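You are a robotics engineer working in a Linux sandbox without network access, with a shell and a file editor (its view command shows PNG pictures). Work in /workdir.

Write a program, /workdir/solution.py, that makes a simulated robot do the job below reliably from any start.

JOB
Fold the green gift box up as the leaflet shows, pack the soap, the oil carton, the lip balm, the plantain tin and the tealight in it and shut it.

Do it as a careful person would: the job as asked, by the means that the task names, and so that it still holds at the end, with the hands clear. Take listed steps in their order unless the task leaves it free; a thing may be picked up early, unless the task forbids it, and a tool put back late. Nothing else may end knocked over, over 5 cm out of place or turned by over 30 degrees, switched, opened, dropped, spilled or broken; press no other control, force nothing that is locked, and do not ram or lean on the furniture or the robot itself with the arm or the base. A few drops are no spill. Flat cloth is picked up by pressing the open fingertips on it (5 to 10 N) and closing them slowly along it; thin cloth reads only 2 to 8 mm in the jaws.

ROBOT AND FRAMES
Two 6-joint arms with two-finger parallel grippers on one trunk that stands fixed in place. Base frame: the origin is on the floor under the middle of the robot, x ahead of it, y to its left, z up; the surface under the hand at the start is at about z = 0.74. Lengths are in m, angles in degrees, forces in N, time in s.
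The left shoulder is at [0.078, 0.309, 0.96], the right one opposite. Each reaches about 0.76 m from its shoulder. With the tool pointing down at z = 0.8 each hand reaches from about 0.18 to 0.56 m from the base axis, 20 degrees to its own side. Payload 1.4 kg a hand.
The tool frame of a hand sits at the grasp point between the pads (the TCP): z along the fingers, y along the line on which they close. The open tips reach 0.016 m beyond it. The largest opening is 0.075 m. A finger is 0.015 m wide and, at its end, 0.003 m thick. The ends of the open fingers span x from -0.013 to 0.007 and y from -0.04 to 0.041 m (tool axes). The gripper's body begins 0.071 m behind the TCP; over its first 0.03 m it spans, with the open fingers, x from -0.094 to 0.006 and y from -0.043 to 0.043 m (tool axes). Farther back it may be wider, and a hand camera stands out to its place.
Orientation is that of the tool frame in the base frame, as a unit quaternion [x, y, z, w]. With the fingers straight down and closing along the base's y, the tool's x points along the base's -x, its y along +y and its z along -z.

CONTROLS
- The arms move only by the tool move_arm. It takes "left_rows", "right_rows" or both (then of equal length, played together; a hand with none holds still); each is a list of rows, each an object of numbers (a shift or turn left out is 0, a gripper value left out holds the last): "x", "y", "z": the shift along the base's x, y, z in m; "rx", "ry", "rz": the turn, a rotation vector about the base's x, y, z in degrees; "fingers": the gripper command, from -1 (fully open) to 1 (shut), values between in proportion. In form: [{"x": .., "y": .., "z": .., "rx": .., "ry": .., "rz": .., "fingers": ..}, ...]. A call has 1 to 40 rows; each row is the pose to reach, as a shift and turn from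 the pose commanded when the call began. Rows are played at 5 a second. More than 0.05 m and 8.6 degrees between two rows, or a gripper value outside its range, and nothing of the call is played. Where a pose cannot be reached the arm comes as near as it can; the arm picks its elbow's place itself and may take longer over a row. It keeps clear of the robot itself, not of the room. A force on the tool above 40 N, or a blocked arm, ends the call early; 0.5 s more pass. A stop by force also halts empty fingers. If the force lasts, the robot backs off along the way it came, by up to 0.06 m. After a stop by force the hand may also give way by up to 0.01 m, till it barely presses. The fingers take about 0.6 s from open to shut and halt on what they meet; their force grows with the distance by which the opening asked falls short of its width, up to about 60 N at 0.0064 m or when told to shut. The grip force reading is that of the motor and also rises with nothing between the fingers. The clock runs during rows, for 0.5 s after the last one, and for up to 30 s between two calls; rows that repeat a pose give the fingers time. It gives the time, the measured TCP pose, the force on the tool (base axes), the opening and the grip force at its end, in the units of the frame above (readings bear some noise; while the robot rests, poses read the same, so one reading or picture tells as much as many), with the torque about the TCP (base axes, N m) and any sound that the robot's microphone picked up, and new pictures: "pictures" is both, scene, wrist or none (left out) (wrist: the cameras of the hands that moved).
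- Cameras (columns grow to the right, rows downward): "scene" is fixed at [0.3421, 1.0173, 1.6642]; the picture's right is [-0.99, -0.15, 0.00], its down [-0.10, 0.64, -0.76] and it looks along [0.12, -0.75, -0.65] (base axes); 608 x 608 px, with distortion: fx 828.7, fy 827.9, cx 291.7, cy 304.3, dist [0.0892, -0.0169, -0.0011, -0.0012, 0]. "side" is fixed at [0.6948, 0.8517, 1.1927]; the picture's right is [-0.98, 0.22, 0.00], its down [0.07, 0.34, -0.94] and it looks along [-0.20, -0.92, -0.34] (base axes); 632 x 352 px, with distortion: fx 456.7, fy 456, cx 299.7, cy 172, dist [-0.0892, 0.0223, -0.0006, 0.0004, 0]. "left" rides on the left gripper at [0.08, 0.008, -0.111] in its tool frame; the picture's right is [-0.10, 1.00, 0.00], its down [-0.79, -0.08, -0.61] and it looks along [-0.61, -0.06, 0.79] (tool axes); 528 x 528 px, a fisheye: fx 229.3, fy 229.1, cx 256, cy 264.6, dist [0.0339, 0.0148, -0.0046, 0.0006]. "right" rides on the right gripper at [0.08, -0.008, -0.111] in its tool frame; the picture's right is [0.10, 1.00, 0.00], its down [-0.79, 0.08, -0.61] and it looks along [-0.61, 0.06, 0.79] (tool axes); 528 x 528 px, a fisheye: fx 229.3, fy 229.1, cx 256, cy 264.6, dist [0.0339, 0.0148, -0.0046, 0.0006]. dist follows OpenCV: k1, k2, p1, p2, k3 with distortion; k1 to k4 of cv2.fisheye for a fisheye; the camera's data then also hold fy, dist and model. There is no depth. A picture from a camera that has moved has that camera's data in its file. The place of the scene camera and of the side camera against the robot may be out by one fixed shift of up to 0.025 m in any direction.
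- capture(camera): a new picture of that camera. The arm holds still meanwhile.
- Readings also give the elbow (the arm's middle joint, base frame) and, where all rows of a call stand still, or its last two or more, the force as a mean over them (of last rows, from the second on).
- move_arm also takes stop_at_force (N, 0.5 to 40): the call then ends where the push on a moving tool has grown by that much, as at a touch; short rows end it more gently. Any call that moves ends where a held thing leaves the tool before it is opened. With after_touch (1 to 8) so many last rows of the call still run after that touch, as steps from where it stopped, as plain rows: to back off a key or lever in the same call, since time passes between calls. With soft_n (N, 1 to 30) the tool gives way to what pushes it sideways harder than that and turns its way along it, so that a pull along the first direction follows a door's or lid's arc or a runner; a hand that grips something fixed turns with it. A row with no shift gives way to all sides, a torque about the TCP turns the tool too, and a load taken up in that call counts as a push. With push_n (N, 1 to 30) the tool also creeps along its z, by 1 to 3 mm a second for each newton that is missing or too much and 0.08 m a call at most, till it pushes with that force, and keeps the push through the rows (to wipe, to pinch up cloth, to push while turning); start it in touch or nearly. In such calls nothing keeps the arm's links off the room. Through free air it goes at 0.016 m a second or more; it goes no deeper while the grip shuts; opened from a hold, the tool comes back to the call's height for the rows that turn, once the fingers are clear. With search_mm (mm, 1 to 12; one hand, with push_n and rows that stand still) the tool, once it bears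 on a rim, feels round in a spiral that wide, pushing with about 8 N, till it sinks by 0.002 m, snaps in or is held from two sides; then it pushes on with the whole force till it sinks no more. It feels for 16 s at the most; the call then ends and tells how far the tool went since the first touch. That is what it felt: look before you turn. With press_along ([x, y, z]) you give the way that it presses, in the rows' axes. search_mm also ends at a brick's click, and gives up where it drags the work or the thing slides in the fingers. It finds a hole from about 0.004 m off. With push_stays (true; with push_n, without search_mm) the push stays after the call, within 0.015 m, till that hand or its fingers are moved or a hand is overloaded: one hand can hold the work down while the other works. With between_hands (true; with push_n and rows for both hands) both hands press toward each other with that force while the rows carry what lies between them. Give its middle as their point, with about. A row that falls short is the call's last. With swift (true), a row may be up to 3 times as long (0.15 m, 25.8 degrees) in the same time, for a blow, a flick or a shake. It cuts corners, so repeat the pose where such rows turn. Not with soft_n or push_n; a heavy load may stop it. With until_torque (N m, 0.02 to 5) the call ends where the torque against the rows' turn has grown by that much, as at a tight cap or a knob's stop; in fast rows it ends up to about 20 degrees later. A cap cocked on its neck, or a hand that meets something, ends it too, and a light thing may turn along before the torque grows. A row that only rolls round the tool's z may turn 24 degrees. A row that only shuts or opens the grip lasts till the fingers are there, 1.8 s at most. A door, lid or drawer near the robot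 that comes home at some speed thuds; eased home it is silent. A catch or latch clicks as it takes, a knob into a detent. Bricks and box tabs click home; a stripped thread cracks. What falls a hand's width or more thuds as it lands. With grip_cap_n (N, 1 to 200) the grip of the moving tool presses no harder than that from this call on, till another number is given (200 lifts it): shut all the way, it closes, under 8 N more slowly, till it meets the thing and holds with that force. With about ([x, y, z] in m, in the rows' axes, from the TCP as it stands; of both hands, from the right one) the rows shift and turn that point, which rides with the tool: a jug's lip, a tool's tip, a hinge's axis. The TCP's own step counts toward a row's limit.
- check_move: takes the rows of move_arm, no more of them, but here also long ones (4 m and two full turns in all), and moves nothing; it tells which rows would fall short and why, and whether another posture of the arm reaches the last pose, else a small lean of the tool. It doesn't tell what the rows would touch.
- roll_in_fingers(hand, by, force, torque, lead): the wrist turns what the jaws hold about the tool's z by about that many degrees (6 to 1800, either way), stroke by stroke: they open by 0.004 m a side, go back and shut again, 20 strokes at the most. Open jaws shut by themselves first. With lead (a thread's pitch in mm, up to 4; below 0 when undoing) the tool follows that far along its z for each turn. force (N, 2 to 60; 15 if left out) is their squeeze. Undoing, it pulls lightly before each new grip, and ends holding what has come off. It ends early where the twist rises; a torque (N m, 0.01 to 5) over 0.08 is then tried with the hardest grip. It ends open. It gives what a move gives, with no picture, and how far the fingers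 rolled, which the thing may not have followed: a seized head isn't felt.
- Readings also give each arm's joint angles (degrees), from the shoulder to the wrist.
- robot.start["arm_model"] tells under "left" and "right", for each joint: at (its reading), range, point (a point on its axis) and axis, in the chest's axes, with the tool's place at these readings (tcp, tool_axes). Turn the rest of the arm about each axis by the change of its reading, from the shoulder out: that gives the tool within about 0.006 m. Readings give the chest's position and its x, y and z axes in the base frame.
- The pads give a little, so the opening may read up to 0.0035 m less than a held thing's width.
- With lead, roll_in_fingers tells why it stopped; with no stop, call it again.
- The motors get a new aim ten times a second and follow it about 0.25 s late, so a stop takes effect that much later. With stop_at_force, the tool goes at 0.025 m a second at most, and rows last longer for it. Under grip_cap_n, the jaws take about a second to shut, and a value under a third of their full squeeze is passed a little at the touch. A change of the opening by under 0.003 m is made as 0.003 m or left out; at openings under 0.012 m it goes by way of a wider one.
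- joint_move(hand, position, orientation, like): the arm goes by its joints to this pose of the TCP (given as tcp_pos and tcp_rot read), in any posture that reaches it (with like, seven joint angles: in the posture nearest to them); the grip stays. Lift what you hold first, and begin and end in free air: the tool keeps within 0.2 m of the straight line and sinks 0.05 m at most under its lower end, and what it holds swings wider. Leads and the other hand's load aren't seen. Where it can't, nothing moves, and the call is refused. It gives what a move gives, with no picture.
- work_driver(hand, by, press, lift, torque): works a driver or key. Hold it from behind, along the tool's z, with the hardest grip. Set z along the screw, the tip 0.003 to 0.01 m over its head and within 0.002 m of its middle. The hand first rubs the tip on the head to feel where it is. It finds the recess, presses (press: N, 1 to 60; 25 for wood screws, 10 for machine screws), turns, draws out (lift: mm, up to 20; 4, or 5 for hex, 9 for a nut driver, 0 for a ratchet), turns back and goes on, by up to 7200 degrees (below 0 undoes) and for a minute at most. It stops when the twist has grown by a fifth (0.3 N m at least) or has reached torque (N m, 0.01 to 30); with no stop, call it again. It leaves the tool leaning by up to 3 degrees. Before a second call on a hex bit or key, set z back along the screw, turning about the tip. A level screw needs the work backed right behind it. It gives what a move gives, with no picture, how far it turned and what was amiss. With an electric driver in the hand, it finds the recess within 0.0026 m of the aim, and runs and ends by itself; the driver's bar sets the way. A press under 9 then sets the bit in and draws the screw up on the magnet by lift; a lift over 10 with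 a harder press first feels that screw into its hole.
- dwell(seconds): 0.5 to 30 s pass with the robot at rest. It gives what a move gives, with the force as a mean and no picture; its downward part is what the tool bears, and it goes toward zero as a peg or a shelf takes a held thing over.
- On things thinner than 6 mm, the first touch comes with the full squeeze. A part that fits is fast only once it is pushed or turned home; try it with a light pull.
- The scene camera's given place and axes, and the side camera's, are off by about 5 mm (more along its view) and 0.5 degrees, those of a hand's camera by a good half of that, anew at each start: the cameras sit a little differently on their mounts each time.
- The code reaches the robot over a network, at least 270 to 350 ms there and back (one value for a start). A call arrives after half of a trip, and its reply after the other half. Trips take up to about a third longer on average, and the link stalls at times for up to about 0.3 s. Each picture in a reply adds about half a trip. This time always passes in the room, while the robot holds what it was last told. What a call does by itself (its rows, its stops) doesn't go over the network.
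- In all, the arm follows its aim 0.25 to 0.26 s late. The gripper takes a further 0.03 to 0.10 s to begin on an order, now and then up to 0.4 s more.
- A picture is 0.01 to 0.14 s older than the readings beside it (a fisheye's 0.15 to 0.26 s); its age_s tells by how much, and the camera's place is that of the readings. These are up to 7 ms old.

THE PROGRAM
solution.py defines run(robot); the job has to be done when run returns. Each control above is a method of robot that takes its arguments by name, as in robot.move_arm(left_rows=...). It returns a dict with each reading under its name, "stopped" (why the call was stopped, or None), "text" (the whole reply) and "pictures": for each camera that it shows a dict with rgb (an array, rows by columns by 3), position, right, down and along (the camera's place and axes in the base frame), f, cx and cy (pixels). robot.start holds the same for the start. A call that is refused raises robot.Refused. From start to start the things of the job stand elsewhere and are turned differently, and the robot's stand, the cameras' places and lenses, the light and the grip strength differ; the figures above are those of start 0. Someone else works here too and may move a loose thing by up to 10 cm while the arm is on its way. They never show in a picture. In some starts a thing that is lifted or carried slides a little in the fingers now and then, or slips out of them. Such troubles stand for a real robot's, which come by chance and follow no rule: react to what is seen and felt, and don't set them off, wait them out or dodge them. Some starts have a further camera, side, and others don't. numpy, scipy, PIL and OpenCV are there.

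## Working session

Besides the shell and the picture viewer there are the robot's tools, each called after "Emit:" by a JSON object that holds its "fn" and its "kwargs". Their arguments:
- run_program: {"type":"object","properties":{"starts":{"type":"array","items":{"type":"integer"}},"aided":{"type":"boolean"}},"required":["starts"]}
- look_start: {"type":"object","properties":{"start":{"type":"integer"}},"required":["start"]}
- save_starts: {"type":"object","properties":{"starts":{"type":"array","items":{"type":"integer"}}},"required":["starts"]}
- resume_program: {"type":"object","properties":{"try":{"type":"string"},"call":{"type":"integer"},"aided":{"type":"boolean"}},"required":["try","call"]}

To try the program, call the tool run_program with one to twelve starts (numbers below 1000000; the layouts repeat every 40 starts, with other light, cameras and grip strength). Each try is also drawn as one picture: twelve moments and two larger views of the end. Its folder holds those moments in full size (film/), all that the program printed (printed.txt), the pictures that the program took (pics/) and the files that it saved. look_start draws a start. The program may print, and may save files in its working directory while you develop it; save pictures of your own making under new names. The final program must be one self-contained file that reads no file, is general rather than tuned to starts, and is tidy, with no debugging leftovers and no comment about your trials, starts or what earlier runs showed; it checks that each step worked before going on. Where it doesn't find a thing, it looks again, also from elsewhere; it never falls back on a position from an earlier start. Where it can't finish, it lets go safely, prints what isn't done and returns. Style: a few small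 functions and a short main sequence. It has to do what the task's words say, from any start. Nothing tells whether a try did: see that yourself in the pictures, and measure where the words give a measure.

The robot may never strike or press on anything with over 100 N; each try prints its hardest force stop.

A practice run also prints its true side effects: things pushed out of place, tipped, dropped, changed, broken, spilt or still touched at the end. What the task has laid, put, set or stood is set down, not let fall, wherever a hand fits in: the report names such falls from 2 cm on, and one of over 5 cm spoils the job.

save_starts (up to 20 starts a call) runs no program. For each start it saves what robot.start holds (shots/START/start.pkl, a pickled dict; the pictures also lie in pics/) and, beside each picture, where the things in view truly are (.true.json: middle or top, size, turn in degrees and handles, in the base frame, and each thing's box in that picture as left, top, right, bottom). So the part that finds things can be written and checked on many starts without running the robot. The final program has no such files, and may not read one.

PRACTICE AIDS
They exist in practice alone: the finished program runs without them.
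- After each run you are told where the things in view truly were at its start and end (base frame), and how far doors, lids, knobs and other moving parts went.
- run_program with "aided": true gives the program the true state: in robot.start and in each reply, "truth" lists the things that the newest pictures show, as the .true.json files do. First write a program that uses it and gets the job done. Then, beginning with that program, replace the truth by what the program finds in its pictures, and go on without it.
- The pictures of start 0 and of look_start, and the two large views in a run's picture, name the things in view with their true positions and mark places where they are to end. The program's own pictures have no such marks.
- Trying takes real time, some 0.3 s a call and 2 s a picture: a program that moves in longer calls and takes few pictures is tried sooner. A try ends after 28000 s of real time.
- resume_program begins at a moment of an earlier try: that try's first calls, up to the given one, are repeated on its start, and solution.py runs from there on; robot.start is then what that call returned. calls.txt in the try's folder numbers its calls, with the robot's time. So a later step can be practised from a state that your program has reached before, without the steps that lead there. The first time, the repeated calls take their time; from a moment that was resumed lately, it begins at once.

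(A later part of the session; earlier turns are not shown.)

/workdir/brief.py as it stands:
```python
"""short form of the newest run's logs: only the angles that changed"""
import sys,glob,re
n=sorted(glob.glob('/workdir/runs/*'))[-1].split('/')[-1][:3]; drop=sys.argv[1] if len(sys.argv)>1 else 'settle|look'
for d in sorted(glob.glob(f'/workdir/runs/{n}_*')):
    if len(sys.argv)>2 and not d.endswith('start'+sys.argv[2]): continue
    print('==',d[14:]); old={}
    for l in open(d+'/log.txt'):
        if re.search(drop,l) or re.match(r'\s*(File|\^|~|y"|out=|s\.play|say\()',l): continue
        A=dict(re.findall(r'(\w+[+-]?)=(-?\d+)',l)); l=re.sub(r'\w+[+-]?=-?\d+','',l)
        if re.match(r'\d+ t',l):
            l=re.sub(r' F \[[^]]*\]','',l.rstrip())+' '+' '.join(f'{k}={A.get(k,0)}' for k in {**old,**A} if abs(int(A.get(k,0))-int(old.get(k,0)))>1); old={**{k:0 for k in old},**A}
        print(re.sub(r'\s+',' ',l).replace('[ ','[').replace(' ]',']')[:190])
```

Emit:
{"fn": "run_program", "kwargs": {"starts": [24,64], "aided": true}}

```text
start 24: the program ran to its end; ended at 115 s after 52 calls; force stops 0; side effects: gift box is still touched; picture: runs/034_start24/film.png
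truly, at the start (base frame, m): green gift box middle [0.398, -0.106, 0.741], turned 156.0 degrees; soap middle [0.339, 0.307, 0.75], turned -7.0 degrees; green gift box inside top [0.397, -0.107, 0.743], turned 156.0 degrees; oil carton middle [0.38, -0.518, 0.751], turned 153.0 degrees; lip balm middle [0.389, -0.411, 0.751], turned -65.0 degrees; plantain tin middle [0.345, 0.199, 0.749], turned 168.0 degrees; tealight middle [0.458, 0.235, 0.748], turned -103.0 degrees; green gift box lid middle [0.325, -0.267, 0.741], turned to -0.0 degrees (shut 90.0, open 0.0); green gift box back wall middle [0.361, -0.189, 0.741], turned to -0.0 degrees (shut 90.0, open 0.0); green gift box left lid wing middle [0.429, -0.317, 0.741], turned to 0.0 degrees (shut 90.0, open 0.0); green gift box lid flap middle [0.292, -0.342, 0.741], turned to 0.0 degrees (shut 90.0, open 0.0); green gift box right front ear middle [0.321, 0.03, 0.741], turned to -0.0 degrees (shut 90.0, open 0.0); green gift box left back ear middle [0.476, -0.24, 0.741], turned to 0.0 degrees (shut 90.0, open 0.0); green gift box right lid wing middle [0.219, -0.222, 0.741], turned to 0.0 degrees (shut 90.0, open 0.0); green gift box right back ear middle [0.246, -0.137, 0.741], turned to 0.0 degrees (shut 90.0, open 0.0); green gift box right side middle [0.283, -0.054, 0.741], turned to 0.0 degrees (shut 90.0, open 0.0)
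truly, at the end (base frame, m): green gift box middle [0.406, -0.102, 0.741], turned 153.0 degrees; soap middle [0.339, 0.307, 0.75], turned -7.0 degrees; green gift box inside top [0.405, -0.104, 0.743], turned 153.0 degrees; oil carton middle [0.38, -0.518, 0.751], turned 153.0 degrees; lip balm middle [0.389, -0.411, 0.751], turned -65.0 degrees; plantain tin middle [0.345, 0.199, 0.749], turned 168.0 degrees; tealight middle [0.458, 0.235, 0.748], turned -103.0 degrees; green gift box back wall middle [0.364, -0.184, 0.742], turned to 0.4 degrees (shut 90.0, open 0.0); green gift box right side middle [0.293, -0.045, 0.742], turned to 0.1 degrees (shut 90.0, open 0.0); green gift box left back ear middle [0.477, -0.24, 0.742], turned to 0.3 degrees (shut 90.0, open 0.0); green gift box right front ear middle [0.335, 0.037, 0.742], turned to -0.0 degrees (shut 90.0, open 0.0); green gift box right back ear middle [0.252, -0.126, 0.742], turned to 0.1 degrees (shut 90.0, open 0.0); green gift box left side middle [0.518, -0.159, 0.742], turned to 0.2 degrees (shut 90.0, open 0.0); green gift box lid middle [0.325, -0.26, 0.742], turned to -0.4 degrees (shut 90.0, open 0.0); green gift box left lid wing middle [0.427, -0.315, 0.742], turned to 0.0 degrees (shut 90.0, open 0.0); green gift box front wall middle [0.447, -0.021, 0.742], turned to 0.1 degrees (shut 90.0, open 0.0)
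truly, parts that move: green gift box lid turns from 90 (shut) to 0 (open) degrees: -0 at the start, -0.4 to -0 on the way, -0.4 at the end; green gift box back wall turns from 90 (shut) to 0 (open) degrees: -0 at the start, -0 to 0.4 on the way, 0.4 at the end; green gift box left lid wing turns from 90 (shut) to 0 (open) degrees: 0 at the start, 0 to 0 on the way, 0 at the end; green gift box lid flap turns from 90 (shut) to 0 (open) degrees: 0 at the start, 0 to 0 on the way, 0 at the end; green gift box right front ear turns from 90 (shut) to 0 (open) degrees: -0 at the start, -0 to -0 on the way, -0 at the end; green gift box left back ear turns from 90 (shut) to 0 (open) degrees: 0 at the start, 0 to 0.3 on the way, 0.3 at the end; green gift box right lid wing turns from 90 (shut) to 0 (open) degrees: 0 at the start, 0 to 0 on the way, 0 at the end; green gift box right back ear turns from 90 (shut) to 0 (open) degrees: 0 at the start, 0 to 0.1 on the way, 0.1 at the end

start 64: the program ran to its end; ended at 70 s after 31 calls; force stops 0; side effects: gift box is still touched; picture: runs/034_start64/film.png
truly, at the start (base frame, m): green gift box middle [0.398, -0.106, 0.741], turned 156.0 degrees; soap middle [0.34, 0.307, 0.75], turned -7.0 degrees; green gift box inside top [0.397, -0.107, 0.743], turned 156.0 degrees; oil carton middle [0.379, -0.518, 0.751], turned 153.0 degrees; lip balm middle [0.389, -0.411, 0.751], turned -65.0 degrees; plantain tin middle [0.345, 0.198, 0.749], turned 168.0 degrees; tealight middle [0.458, 0.235, 0.748], turned -103.0 degrees; green gift box right front ear middle [0.321, 0.03, 0.741], turned to -0.0 degrees (shut 90.0, open 0.0); green gift box right side middle [0.283, -0.054, 0.741],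 turned to 0.0 degrees (shut 90.0, open 0.0); green gift box inner wall middle [0.458, 0.028, 0.741], turned to -0.0 degrees (shut 90.0, open 0.0); green gift box wall top middle [0.447, 0.003, 0.741], turned to -0.0 degrees (shut 90.0, open 0.0); green gift box front wall middle [0.436, -0.023, 0.741], turned to -0.0 degrees (shut 90.0, open 0.0); green gift box lid middle [0.325, -0.267, 0.741], turned to -0.0 degrees (shut 90.0, open 0.0); green gift box back wall middle [0.36, -0.189, 0.741], turned to -0.0 degrees (shut 90.0, open 0.0); green gift box right lid wing middle [0.219, -0.223, 0.741], turned to 0.0 degrees (shut 90.0, open 0.0); green gift box lid flap middle [0.291, -0.342, 0.741], turned to 0.0 degrees (shut 90.0, open 0.0)
truly, at the end (base frame, m): green gift box middle [0.4, -0.105, 0.741], turned 155.0 degrees; soap middle [0.34, 0.307, 0.75], turned -7.0 degrees; green gift box inside top [0.399, -0.106, 0.743], turned 155.0 degrees; oil carton middle [0.379, -0.518, 0.751], turned 153.0 degrees; lip balm middle [0.389, -0.411, 0.751], turned -65.0 degrees; plantain tin middle [0.345, 0.198, 0.749], turned 168.0 degrees; tealight middle [0.458, 0.235, 0.748], turned -103.0 degrees; green gift box right side middle [0.285, -0.052, 0.742], turned to 0.8 degrees (shut 90.0, open 0.0); green gift box back wall middle [0.361, -0.187, 0.741], turned to 0.2 degrees (shut 90.0, open 0.0); green gift box right front ear middle [0.324, 0.032, 0.742], turned to -0.0 degrees (shut 90.0, open 0.0); green gift box left back ear middle [0.476, -0.24, 0.742], turned to 0.2 degrees (shut 90.0, open 0.0); green gift box right back ear middle [0.247, -0.134, 0.742], turned to 0.1 degrees (shut 90.0, open 0.0); green gift box left side middle [0.514, -0.157,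 0.742], turned to 0.2 degrees (shut 90.0, open 0.0); green gift box lid middle [0.325, -0.266, 0.742], turned to -0.1 degrees (shut 90.0, open 0.0); green gift box left lid wing middle [0.429, -0.316, 0.742], turned to -0.0 degrees (shut 90.0, open 0.0); green gift box front wall middle [0.438, -0.022, 0.742], turned to -0.0 degrees (shut 90.0, open 0.0)
truly, parts that move: green gift box right front ear turns from 90 (shut) to 0 (open) degrees: -0 at the start, -0 to -0 on the way, -0 at the end; green gift box right side turns from 90 (shut) to 0 (open) degrees: 0 at the start, 0 to 10.3 on the way, 0.8 at the end; green gift box inner wall turns from 90 (shut) to 0 (open) degrees: -0 at the start, -0 to -0 on the way, -0 at the end; green gift box wall top turns from 90 (shut) to 0 (open) degrees: -0 at the start, -0 to -0 on the way, -0 at the end; green gift box front wall turns from 90 (shut) to 0 (open) degrees: -0 at the start, -0 to -0 on the way, -0 at the end; green gift box lid turns from 90 (shut) to 0 (open) degrees: -0 at the start, -0.1 to -0 on the way, -0.1 at the end; green gift box back wall turns from 90 (shut) to 0 (open) degrees: -0 at the start, -0 to 0.2 on the way, 0.2 at the end; green gift box right lid wing turns from 90 (shut) to 0 (open) degrees: 0 at the start, 0 to 0 on the way, 0 at the end
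```

```bash
cd /workdir; python3 brief.py
```

```text
== 034_start24
4 t16 hold r [30.5 -56.4 -3.2] [0.398, -0.106] 156.0 0 
8 t28 edge g5 H8 N4 l [-88.1 4.8 6.1] [-148.4 5.1 1.2] [0.398, -0.105] 156.0 0 
 6.8/10.1 0.5/26.1 
14 t39 edge g5 H8 N18 l [-95.8 5.6 2.4] [-156.3 5.5 -0.7] [0.399, -0.105] 155.0 0 
 6.2/8.0 6.5/8.3 6.8/8.9 7.0/9.1 7.2/9.4 7.4/9.3 7.9/9.8 8.3/10.3 8.8/10.7 
28 t67 edge g5 H4 N18 l [-96. 3. 2.6] [-156.1 3. -0.8] [0.402, -0.104] 154.0 0 
 0.8/8.8 
33 t77 edge g12 H8 N18 l [-94.5 3.6 10.8] [-154. 3.8 -0.1] [0.402, -0.104] 154.0 0 
 0.3/14.0 
38 t87 edge g12 H4 N18 l [-95.3 0.4 10.7] [-154.3 0.7 -0.2] [0.403, -0.103] 154.0 0 
 0.8/11.5 
43 t97 edge g2 H11 N18 l [-74.3 4.6 1.8] [-149.2 6.6 -0.] [0.403, -0.103] 154.0 0 
 9.3/12.2 0.1/32.0 
49 t109 edge g20 H8 N22 l [-99.9 4.2 18.] [-157.1 4.6 -0.2] [0.405, -0.102] 153.0 0 
 0.1/33.7 
NOTE 52 ["left hand out of reach, approached as far as the arm can: row 4 (row 4: the arm would meet the robot's body; short by 0.024 m and 2.0 degrees)"] 
STOP 52 None 
Exception: stop 
 
== 034_start64
4 t16 hold r [30.4 -55.6 -3.9] [0.398, -0.106] 156.0 0 
8 t27 edge g5 H4 N4 l [-90.4 4.2 4.4] [-150.7 4.3 0.] [0.398, -0.106] 156.0 0 
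 0.8/8.1 
13 t36 edge g5 H6 N12 l [-93.4 1.1 2.9] [-153.7 1.3 -0.8] [0.398, -0.105] 156.0 0 
 7.9/8.4 8.0/8.7 8.3/8.9 8.4/9.3 8.5/9.4 0.3/21.1 
23 t53 edge g8 H6 N24 l [-96.3 4.3 3.9] [-156.4 4.4 -2.] [0.399, -0.105] 155.0 0 
 0.2/15.6 
28 t64 edge g2 H6 N24 l [-79.1 4.1 -0.3] [-153.1 5.7 -1.2] [0.399, -0.105] 155.0 0 
 0.7/13.3 
NOTE 31 ["left hand out of reach, approached as far as the arm can: row 6 (row 6: the arm would meet the robot's body; short by 0.023 m and 2.0 degrees)"] 
STOP 31 None 
Exception: stop 
 
```

```bash
cd /workdir; ls; wc -l *.py; cat lib.py
```

```text
__pycache__
box.py
brief.py
cam.py
coll.py
finger.py
fit0.py
kin.py
last.sh
lib.py
mock.py
mont.py
ops.py
ops_anchor.py
pics
plan.py
runs
shots
solution.py
start0
v
work.py
   98 box.py
   12 brief.py
   47 cam.py
   30 coll.py
   24 finger.py
   48 fit0.py
   42 kin.py
  159 lib.py
   25 mock.py
   11 mont.py
   57 ops.py
   57 ops_anchor.py
   73 plan.py
   21 solution.py
  102 work.py
  806 total
import numpy as np, pickle, time, re
from scipy.spatial.transform import Rotation as Rot
from kin import *
np.set_printoptions(precision=4,suppress=True,linewidth=200)
HANDS=('left','right')
def rv(R): return Rot.from_matrix(R).as_rotvec(degrees=True)
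def rm(v): return Rot.from_rotvec(v,degrees=True).as_matrix()
def read(r,h): return pose(r[h+'_tcp_pos'],Rot.from_quat(r[h+'_tcp_rot']).as_matrix())
def lerp(A,B,s): return pose(A[:3,3]+s*(B[:3,3]-A[:3,3]),rm(s*rv(B[:3,:3]@A[:3,:3].T))@A[:3,:3])
def dist(A,B): return np.linalg.norm(A[:3,3]-B[:3,3]),np.linalg.norm(rv(A[:3,:3]@B[:3,:3].T))
class Bot:
    def __init__(s,robot):
        s.robot=robot; s.r=robot.start; s.cmd={h:read(s.r,h) for h in HANDS}; s.log=[]; s.n=0; s.parts={}
    def dense(s,h,ways,step,turn):
        out=[]; A=s.cmd[h]
        for B in ways:
            d,a=dist(A,B); n=int(max(d/step,a/turn))+1
            out+=[lerp(A,B,k/n) for k in range(1,n+1)]; A=B
        return out
    def play(s,paths,f=None,pic='none',**kw):
        n=max(len(p) for p in paths.values()); f=f or {}
        paths={h:(p+[p[-1]]*n)[:n] for h,p in paths.items()}
        f={h:(list(g)+[g[-1]]*n)[:n] if np.ndim(g) else [g]*n for h,g in f.items()}
        k=0
        while k<n:
            args={}
            for h,p in paths.items():
                p=p[k:k+40]; C=s.cmd[h]
                args[h+'_rows']=[dict(zip(['x','y','z','rx','ry','rz'],map(float,np.r_[T[:3,3]-C[:3,3],rv(T[:3,:3]@C[:3,:3].T)]))) for T in p]
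                if h in f:
                    for r,v in zip(args[h+'_rows'],f[h][k:]): r['fingers']=float(v)
                s.cmd[h]=p[-1]
            s.note(s.robot.move_arm(**args,pictures=pic if k+40>=n else 'none',**kw))
            extra=[l for l in s.r['text'].split('\n') if not l.startswith(('left_','right_','chest','time','left joints allow','right joints allow','stops so far'))]
            if extra and not s.r['stopped']: say('NOTE',s.n,extra)
            if s.r['stopped'] and 'held thing' in s.r['stopped']:
                say('STOP',s.n,s.r['stopped'][:30]); m=re.search(r'row (\d+)',s.r['stopped']); k=max(0,min(n-1,k+(int(m.group(1))-2 if m else 39)))
                for h in paths:
                    s.cmd[h]=read(s.r,h); paths[h][k:k]=[lerp(s.cmd[h],paths[h][k],t) for t in (.15,.35,.55,.8)]
                    if h in f: f[h][k:k]=[f[h][k]]*4
                n+=4; continue
            if s.r['stopped'] or 'out of reach' in s.r['text']:
                say('STOP',s.n,s.r['stopped']); raise Exception('stop')
            k+=40
        return s.r
    def note(s,r):
        s.r={**s.r,**r}; r=s.r; s.n+=1
        for t in r.get('truth',[]): s.parts[t['name'].replace('green gift box','').strip() or 'box']=t
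        s.log.append(dict(r,n=s.n,cmd={h:c.copy() for h,c in s.cmd.items()},pictures={k:{a:b for a,b in v.items() if a!='rgb'} for k,v in r['pictures'].items()}))
    def go(s,h,*ways,f=None,pic='none',step=0.035,turn=7,hold=1,**kw):
        p=s.dense(h,ways,step,turn)
        return s.play({h:p+[p[-1]]*hold},None if f is None else {h:f},pic,**kw)
    def cap(s,c):
        r=s.robot.capture(camera=c); s.note(r); return r['pictures'][c]
    def save(s): pickle.dump(s.log,open('log.pkl','wb'))
from box import *
import cam
BAND=np.array([0.45,1.3,0.9,0.65,0.55,0.7])
TIP=0.016
_log=[]
def say(*a):
    open('log.txt','a').write(' '.join(str(x) for x in a)+'\n')
class Arm(Bot):
    def __init__(s,robot):
        super().__init__(robot)
        s.delta={h:np.zeros(6) for h in HANDS}; s.ff={h:np.zeros(6) for h in HANDS}; s.goal={h:s.cmd[h] for h in HANDS}
        s.mount={h:np.zeros(3) for h in HANDS}; s.ang={}; s.B=np.eye(4); s.truth(s.r)
    def truth(s,r):
        pts=[]
        for t in r.get('truth',[]):
            n=t['name'].replace('green gift box','').strip()
            if n in TRUE and 'now' in t: s.ang[TRUE[n]]=t['now']
            if n=='': s.box=t; s.B=pose([*t['centre'][:2],TABLE],Rz(t['yaw']-180))
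    def note(s,r): super().note(r); s.truth(r)
    def q(s,h): return ik(h,read(s.r,h))[0]
    def now(s,h): return fk(h,s.q(h)+s.delta[h])
    def look(s,h,c=None):
        c=c or s.cap(h); Tr=read(s.r,h); M=np.linalg.inv(Tr)@camT(c)@s.mount[h]; q=s.q(h)
        f=lambda x:stack(np.linalg.inv(fk(h,q+x)@M)@s.B,s.ang)
        first=not s.delta[h].any()
        x,cov,n,m=fit([(c,f)],s.delta[h],np.eye(6)*(9 if first else .5),(25,20,12,7,4,3,2) if first else (10,6,4,3,2))
        s.delta[h]=x; say('look',h,x.round(1),n,m); cv2.imwrite(f'look{s.n:03d}_{h}.png',draw(c,f(x)))
    def plan(s,h,ways,step=0.03,turn=6,comp=1):
        out=[]; A=s.goal[h]; qp=ik(h,A)[0]; worst=99
        for Bn in ways:
            d,a=dist(A,Bn); n=int(max(d/step,a/turn))+1
            for k in range(1,n+1):
                q,m=ik(h,lerp(A,Bn,k/n)); worst=min(worst,m); dq=q-qp; qp=q
                s.ff[h]=np.clip(s.ff[h]+dq*6,-BAND,BAND)*comp
                out.append(fk(h,q-s.delta[h]+s.ff[h]))
            A=Bn
        if worst<3: say('margin',h,worst)
        s.goal[h]=A
        return s.dense(h,out,0.048,8.3)
    def move(s,h,*ways,f=None,pic='none',step=0.03,turn=6,hold=1,**kw):
        p=s.plan(h,ways,step,turn)
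        s.play({h:p+[p[-1]]*hold},None if f is None else {h:f},pic,**kw)
        if pic=='wrist': s.look(h,s.r['pictures'][h])
    def settle(s,h,n=3,tol=0.0012):
        for _ in range(n):
            e=ik(h,s.goal[h])[0]-s.delta[h]-s.q(h); err=(s.now(h)@[0,0,TIP,1]-s.goal[h]@[0,0,TIP,1])[:3]
            qc=ik(h,s.cmd[h])[0]; say(' settle',h,(err*1e3).round(1))
            if np.linalg.norm(err)<tol: break
            lead=qc-s.q(h); new=np.where(abs(e)>0.08,e+np.sign(e)*np.maximum(BAND*.9,lead*np.sign(e)),lead)
            s.ff[h]=np.clip(new-e,-BAND,BAND); s.go(h,fk(h,s.q(h)+new),hold=1)
    def at(s,p,R,tip=(0,0,TIP)):
        return s.B@pose(np.array(p)-R@tip,R)
    def tip(s,h,tip=(0,0,TIP)): return ((np.linalg.inv(s.B)@s.now(h)@[*tip,1])[:3]*1e3).round(1)
    def tell(s,h,tag='',tip=(0,0,TIP)):
        say(s.n,tag,h[0],'tip',s.tip(h,tip),'F',np.round(s.r[h+'_ft_force'],1),'w',s.r[h+'_width'],'box',s.box['centre'],s.box['yaw'],s.box['tilt'],{k:v for k,v in s.ang.items() if abs(v)>0.5})
K=np.radians([80,80,80,30,10,10.])
FLEX=np.zeros(6)
def Way(T,w,N=0,tip=(0,0,TIP)):
    F=np.array([0,0,-N]) if np.ndim(N)==0 else np.array(N,float)
    return T,w,np.r_[F,np.cross(T[:3,:3]@tip,F)]
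def run_ways(s,h,*ways,pic='none',step=0.03,turn=6,hold=1,comp=1,**kw):
    A,wa,La=s.goal[h],s.w[h],s.load[h]; rows=[];fs=[]; worst=99; C=s.cmd[h]
    aim=lambda q,L:q-s.delta[h]+(jac(h,q).T@L)*(1/K+FLEX)
    qp=ik(h,A)[0]
    for Bn,wb,Lb in ways:
        d,a=dist(A,Bn); n=int(max(d/step,a/turn,np.linalg.norm((Lb-La)[:3])/4,abs(wb-wa)/0.03))+1
        for k in range(1,n+1):
            t=k/n; q,m=ik(h,lerp(A,Bn,t)); worst=min(worst,m)
            s.ff[h]=np.clip(s.ff[h]+(q-qp)*6,-BAND,BAND)*comp; qp=q
            T=fk(h,aim(q,La+t*(Lb-La))+s.ff[h]); d,a=dist(C,T); m=int(max(d/0.048,a/8.3))+1
            rows+=[lerp(C,T,j/m) for j in range(1,m+1)]; fs+=[np.clip(1-(wa+t*(wb-wa))/0.0375,-1,1)]*m; C=T
        A,wa,La=Bn,wb,Lb
    if worst<3: say('margin',h,worst)
    s.goal[h],s.w[h],s.load[h]=A,wa,La
    s.play({h:rows+[rows[-1]]*hold},{h:fs},pic,**kw)
Arm.run=run_ways
def true_cam(s,h,c):
    Tr=read(s.r,h); M=np.linalg.inv(Tr)@camT(c)@s.mount[h]; T0=s.now(h)
    g=lambda x:T0@pose(x[:3]*1e-3,rm(x[3:]))
    x,cov,n,m=fit([(c,lambda x:stack(np.linalg.inv(g(x)@M)@s.B,s.ang))],np.zeros(6),np.diag([100,100,100,4,4,4.]),(14,10,6,4,3,2))
    return g(x),n
Arm.true_cam=true_cam
import copy, glob
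KEEP=('w','load','cmd','delta','ff','goal','mount','ang','B','n','box')
def _snap(fn):
    def g(s,*a,**k):
        out=fn(s,*a,**k); s.snaps[s.n]=(s.r['time'],s.r['left_tcp_pos'],s.r['right_tcp_pos'],copy.deepcopy({k:getattr(s,k) for k in KEEP})); return out
    return g
for _n in ('run','move','settle','look','cap','go'): setattr(Arm,_n,_snap(getattr(Arm,_n)))
def start(robot,exp):
    b=Arm(robot); b.snaps={}; b.w={h:0.075 for h in HANDS}; b.load={h:np.zeros(6) for h in HANDS}; 
    if robot.start['time']==0:
        import finger
        for h in HANDS:
            c=robot.start['pictures'][h]; M=np.linalg.inv(read(robot.start,h))@camT(c); b.mount[h]=np.linalg.inv(M)@finger.mount(c,M,robot.start[h+'_width'])[0]
    if robot.start['time']>0:
        for f in sorted(glob.glob('/workdir/runs/*/snaps.pkl'))[::-1]:
            S=pickle.load(open(f,'rb')); hit=[v for v in S.values() if v[0]==robot.start['time'] and np.allclose(v[1],robot.start['left_tcp_pos'],atol=3e-4) and np.allclose(v[2],robot.start['right_tcp_pos'],atol=3e-4)]
            if hit: b.__dict__.update(hit[-1][3]); say('resumed',f,b.n); break
        else: raise Exception('no snapshot')
    try: exp(b)
    except Exception:
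        import traceback; say(traceback.format_exc()[-500:])
    finally: b.save(); pickle.dump(b.snaps,open('snaps.pkl','wb'))
```

```bash
cd /workdir; cat work.py; cat solution.py
```

```text
from plan import *
import os
START=int(os.getcwd().split('start')[-1]) if 'start' in os.getcwd() else 0
def tips(b,h):
    w=b.r[h+'_width']; return [b.tip(h,(-0.002,g*w/2,TIP)) for g in (1,-1)]
def tell(b,h,tag):
    A,C=tips(b,h); say(b.n,'t%d'%b.r['time'],tag,h[0],A,C if b.r[h+'_width']>.004 else '','F',np.round(b.r[h+'_ft_force']),b.box['centre'][:2],b.box['yaw'],b.box['tilt'],' '.join('%s=%d'%(k,round(v)) for k,v in b.ang.items() if abs(v)>0.7))
def see(b,h): b.look(h,b.r['pictures'][h])
def home(h):
    g=1 if h=='left' else -1
    return pose([0.28,g*0.45,0.96],Rz(g*30)@D)
def lowest(T,w): return (np.r_[hand_points(w),[[0,w/2,TIP],[0,-w/2,TIP]]]@T[2,:3]+T[2,3]).min()-TABLE
def raised(T,w,safe): return pose([0,0,max(0,safe-lowest(T,w))])@T
def route(h,A,Z,w,safe):
    """poses from A to Z by the joints, lifted over the box"""
    qa,qz=(ik(h,raised(T,w,safe))[0] for T in (A,Z)); n=int(abs(qa-qz).max()/5)+2
    return [raised(fk(h,qa+t*(qz-qa)),w,safe) for t in np.linspace(0,1,n)]+[Z]
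def travel(b,h,way,safe=0.07,**kw):
    w=max(way[1],b.w[h]); P=route(h,b.goal[h],way[0],w,safe); o=OTHER[h]
    S=balls(o,ik(o,b.goal[o])[0],b.w[o]); g=min(apart(balls(h,ik(h,T)[0],w),S) for T in P)
    if g<8: say('travel gap',h,round(g))
    b.run(h,Way(P[0],b.w[h]),*[Way(T,way[1]) for T in P[1:]],step=0.045,turn=8,**kw)
def park(b,h,safe=.07): travel(b,h,Way(home(h),0.075),safe,hold=0)
def hold(b,h,spot,N=15,safe=.07,w=0):
    s,R=spot; p=(b.B@[*s,CARD,1])[:3]; A=lambda z,N=0:tip_way(p+[0,0,z],R,w,N)
    travel(b,h,A(safe),safe,hold=2,pic='wrist'); see(b,h)
    b.run(h,A(.03),A(.02),A(.012),A(.007),A(.003),A(0),A(0,2),A(0,5),A(0,9),A(0,N),hold=0); tell(b,h,'hold')
def release(b,h,safe=.07):
    T,w=b.goal[h],b.w[h]
    b.run(h,*[Way(pose([0,0,z])@T,w) for z in (0,.005,.012,.025,safe)],hold=0)
def flip(b,h,label,head,L,top=160,H=8,safe=.07,dbg=False):
    mid,cs,beta=label; B=b.B.copy(); A=pusher(B,mid,head,cs,beta); W=.06
    travel(b,h,A(L+.01,.035,W),safe,hold=2,pic='wrist'); see(b,h); A=pusher(b.B.copy(),mid,head,cs,beta)
    b.run(h,A(L+.008,.008,W),step=.008,hold=0); b.settle(h,2)
    b.run(h,A(L+.008,.004,W),A(L+.008,0,W),A(L+.008,0,W,3),A(L+.008,0,W,6),*[A(x,0,W,6) for x in (L+.005,L+.002)],A(L,0,W,6,1),A(L,0,W,6,H/2),A(L,0,W,6,H),A(L,0,W,3,H),hold=1); tell(b,h,'edge')
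    def arc(th):
        under=np.interp(th,[35,90],[0,.017]); f=np.interp(th,[25,50],[1,0])
        if th<=90: return A(L*cosd(th)+.0014*sind(th),L*sind(th)-under,W,-1.5*f*min(1,th/6),H*f)
        r=L-.017; return A(r*cosd(th)+.0014*sind(th),r*sind(th)+.0014*(1-cosd(th)),np.interp(th,[90,120],[W,.035]))
    ths=[0,2,4,6,9,12,16,20,25,30,35,40,45,52,60,70,80,90,*np.linspace(100,top,7)]
    for part in ([ths[:6],ths[6:10],ths[10:14],ths[14:]] if dbg else [ths]):
        b.run(h,*map(arc,part),hold=1); tell(b,h,'arc%d'%part[-1])
    b.run(h,*map(arc,np.linspace(top,90,6)),A(.012,L-.012,.04),A(.015,L+.02,.04),hold=2,pic='wrist'); tell(b,h,'up')
def fold(b,mid,head,L,span,spots,top=160,**kw):
    r=pair(b.B,fold_works(b.B,mid,head,L,span),spots); _,h,label,spot,m=r; say('plan',h,label,spot[0],m)
    o=OTHER[h]; park(b,h); hold(b,o,spot,22); flip(b,h,label,head,L,top,**kw); park(b,h); release(b,o); park(b,o)
def anchor(B,mid,head,cs,beta):
    """ways with the inner fingertip d inside the crease, the tool leaning inward about it by phi"""
    out=Rz(head)@[1,0,0]
    def A(d,phi,w,N=0,z=CARD,shut=False):
        R=frame(head,cs,beta,phi); tip=R.T@(Rz(head)@Ry(-phi)@[-w/2-.0012,0,0])+[-0.002,0,TIP]
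        T,_,F=tip_way((B@[*(np.array([*mid,z])-out*(d+.0012)),1])[:3],B[:3,:3]@R,w,N,tip)
        return T,0 if shut else w,F
    return A
CREASES={'side-':((-.1015,0),180,.0476,.04),'side+':((.1015,0),0,.0476,.04),'wing-':((-.097,-.19),180,.04,.008),'wing+':((.097,-.19),0,.04,.008),
 'flap':((0,-.2386),-90,.0374,.06),'inner':((0,.1224),90,.0471,.02)}
def best_stroke(B,name,lean=45):
    mid,head,L,span=CREASES[name]; best=(-999,)
    for h,cs,beta,o in itertools.product(HANDS,(1,-1),range(-40,41,10),(-span,0,span)):
        if beta*cs>-25:
            m=np.array(mid)+(Rz(head)@[0,o,0])[:2]; A=anchor(B,m,head,cs,beta)
            r=sweep(h,[A(.012,-4,.07),A(.012,-4,.07,z=.05),A(.012,lean,.06),A(.03,lean,.02)])[0]; s=min(r,35)-abs(beta)*.15-abs(o)*60
            if s>best[0]: best=(s,h,m,cs,beta,r)
    return best
def standing(B,ang,skip=()):
    """points on the edges of the panels that are off the table, as small balls"""
    P=place(stack(B,ang),EI,EP); ok=(P[:,2]>TABLE+.008)&~np.isin(EI,[NAMES.index(n) for n in skip])
    return np.r_[np.c_[P[ok][::2],np.full(ok.sum(),.002)[::2]],[[9,9,9,0]]]
def best_stroke(B,ang,name,lean=45):
    mid,head,L,span=CREASES[name]; best=(-999,); O=standing(B,ang,[name,'fear'+name[-1],'bear'+name[-1]] if 'side' in name else [name])
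    for h,cs,beta,o in itertools.product(HANDS,(1,-1),range(-40,41,10),(-span,-span/2,0,span/2,span) if span>.03 else (-span,0,span)):
        if beta*cs>-25:
            m=np.array(mid)+(Rz(head)@[0,o,0])[:2]; A=anchor(B,m,head,cs,beta)
            r,S=sweep(h,[A(.012,-4,.07),A(.012,-4,.07,z=.05),A(.012,lean,.06),A(.04,35,.02)])
            if r>0: r=min(r,apart(S,O)+15)
            s=min(r,35)-abs(beta)*.15-abs(o)*60
            if s>best[0]: best=(s,h,m,cs,beta,r)
    return best
def gap_at(d,L,phi,top):
    """opening at which the outer fingertip has folded the panel to top, or the panel's edge is near the inner finger"""
    while -L*cosd(top)>d+(L*sind(top)-.0014)*np.tan(np.radians(phi))-.001: top-=1
    return (d*sind(top)+.0014)/sind(top-phi),top
def crease(b,name,rest=85,top=160,cap=8,d0=.018,N=14,lean=45):
    _,head,L,_=CREASES[name]; _,h,mid,cs,beta,r=best_stroke(b.B,b.ang,name,lean); say('plan',name,h,mid,cs,beta,round(r))
    if r<3: return
    if b.goal[OTHER[h]][2,3]<.93: park(b,OTHER[h])
    travel(b,h,anchor(b.B,mid,head,cs,beta)(.015,0,.07,z=.04),hold=2,pic='wrist')
    for k in range(6):
        see(b,h); th=b.ang[name]; tell(b,h,' rest')
        if th>=rest: return
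        A=anchor(b.B.copy(),mid,head,cs,beta); run=L*cosd(th); d=min(.068-run,L+.002,d0 if th<10 else 1); w=min(d+run+(.007 if th<35 else .012),.075); p0=-4 if th<10 else 0
        b.run(h,A(d,p0,w,z=max(.03,L*sind(th)+.015)),A(d,p0,w,z=.011),step=.012,hold=0,grip_cap_n=200); b.settle(h,1)
        down=[A(d,p0,w,z=.007),A(d,p0,w),*[A(d,p0,w,n) for n in (2,4,7,10,N)]]
        if th<35:
            b.run(h,*down,A(d,p0,w-.0031,N),A(d,p0,w-.0062,N),hold=0); b.w[h]=0
            b.run(h,A(d,p0,d+run,N,shut=True),hold=1,grip_cap_n=cap); tell(b,h,' shut w%.1f g%.1f'%(b.r[h+'_width']*1e3,b.r[h+'_gripper_force']))
            b.run(h,*[A(d,p,d+run,N,shut=True) for p in np.linspace(p0,lean,8)[1:]],turn=8,hold=1); phi=lean; b.w[h]=b.r[h+'_width']
        else:
            phi=35; w1=(d+.002)/cosd(phi); w2,t=gap_at(d,L,phi,top)
            b.run(h,*down,*[A(d,phi*s,w+(w1-w)*s,N) for s in np.linspace(0,1,8)[1:]],*[A(d,phi,x,N) for x in np.linspace(w1,w2,8)[1:]],hold=2)
        tell(b,h,' lean w%.1f g%.1f'%(b.r[h+'_width']*1e3,b.r[h+'_gripper_force']))
        b.run(h,A(d,phi,.075,N),A(d,phi*.5,.075,N*.7),A(d,10,.075,0),A(d,5,.075,z=.012),A(d,0,.075,z=L+.02),turn=8,hold=2,pic='wrist',grip_cap_n=200)
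import sys; sys.path.insert(0,'/workdir')
from work import *
def run(robot): start(robot,exp)
def exp(b):
    park(b,'left'); park(b,'right'); L=.0476; W=.06
    g=-1; mid,head=(g*.1015,0),90-90*g
    _,h,(mid,cs,beta),spot,m=pair(b.B,fold_works(b.B,mid,head,L,.04),FLOOR); o=OTHER[h]
    hold(b,o,spot,N=24)
    A=pusher(b.B.copy(),mid,head,cs,beta)
    travel(b,h,A(L+.01,.035,W),hold=2,pic='wrist'); see(b,h)
    for gam,H,N in ((5,8,4),(5,8,18),(5,4,18),(12,8,18),(12,4,18),(2,11,18),(20,8,22),(35,10,22)) if START<40 else ((5,4,4),(5,6,12),(8,6,24),(2,6,24),(28,6,24),(42,10,24)):
        A=pusher(b.B.copy(),mid,head,cs,beta,gam); w=W if gam>4 else .075
        b.run(h,A(L+.006,.02,w),A(L+.006,.008,w),step=.008,hold=0); b.settle(h,1)
        b.run(h,A(L+.006,.004,w),A(L+.006,0,w),A(L+.006,0,w,3),A(L+.003,0,w,3),A(L,0,w,3,1),A(L,0,w,3,2),A(L,0,w,N,2),A(L,0,w,N,H+2),hold=1); tell(b,h,'edge g%d H%d N%d'%(gam,H,N))
        b.run(h,A(L,0,w,3,H),A(L,.005,w,0,H),A(L,.010,w,0,H),hold=0); S=[]
        for k in range(9):
            S.append('%.1f/%.1f'%(L*1e3*sind(b.ang['side-']),min(t[2] for t in tips(b,h))))
            if b.ang['side-']<1.5: break
            b.note(b.robot.dwell(seconds=.5 if k<5 else 2))
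        say('   ',*S)
        b.run(h,A(L,.012,w),A(L+.015,.015,w),hold=0)
```

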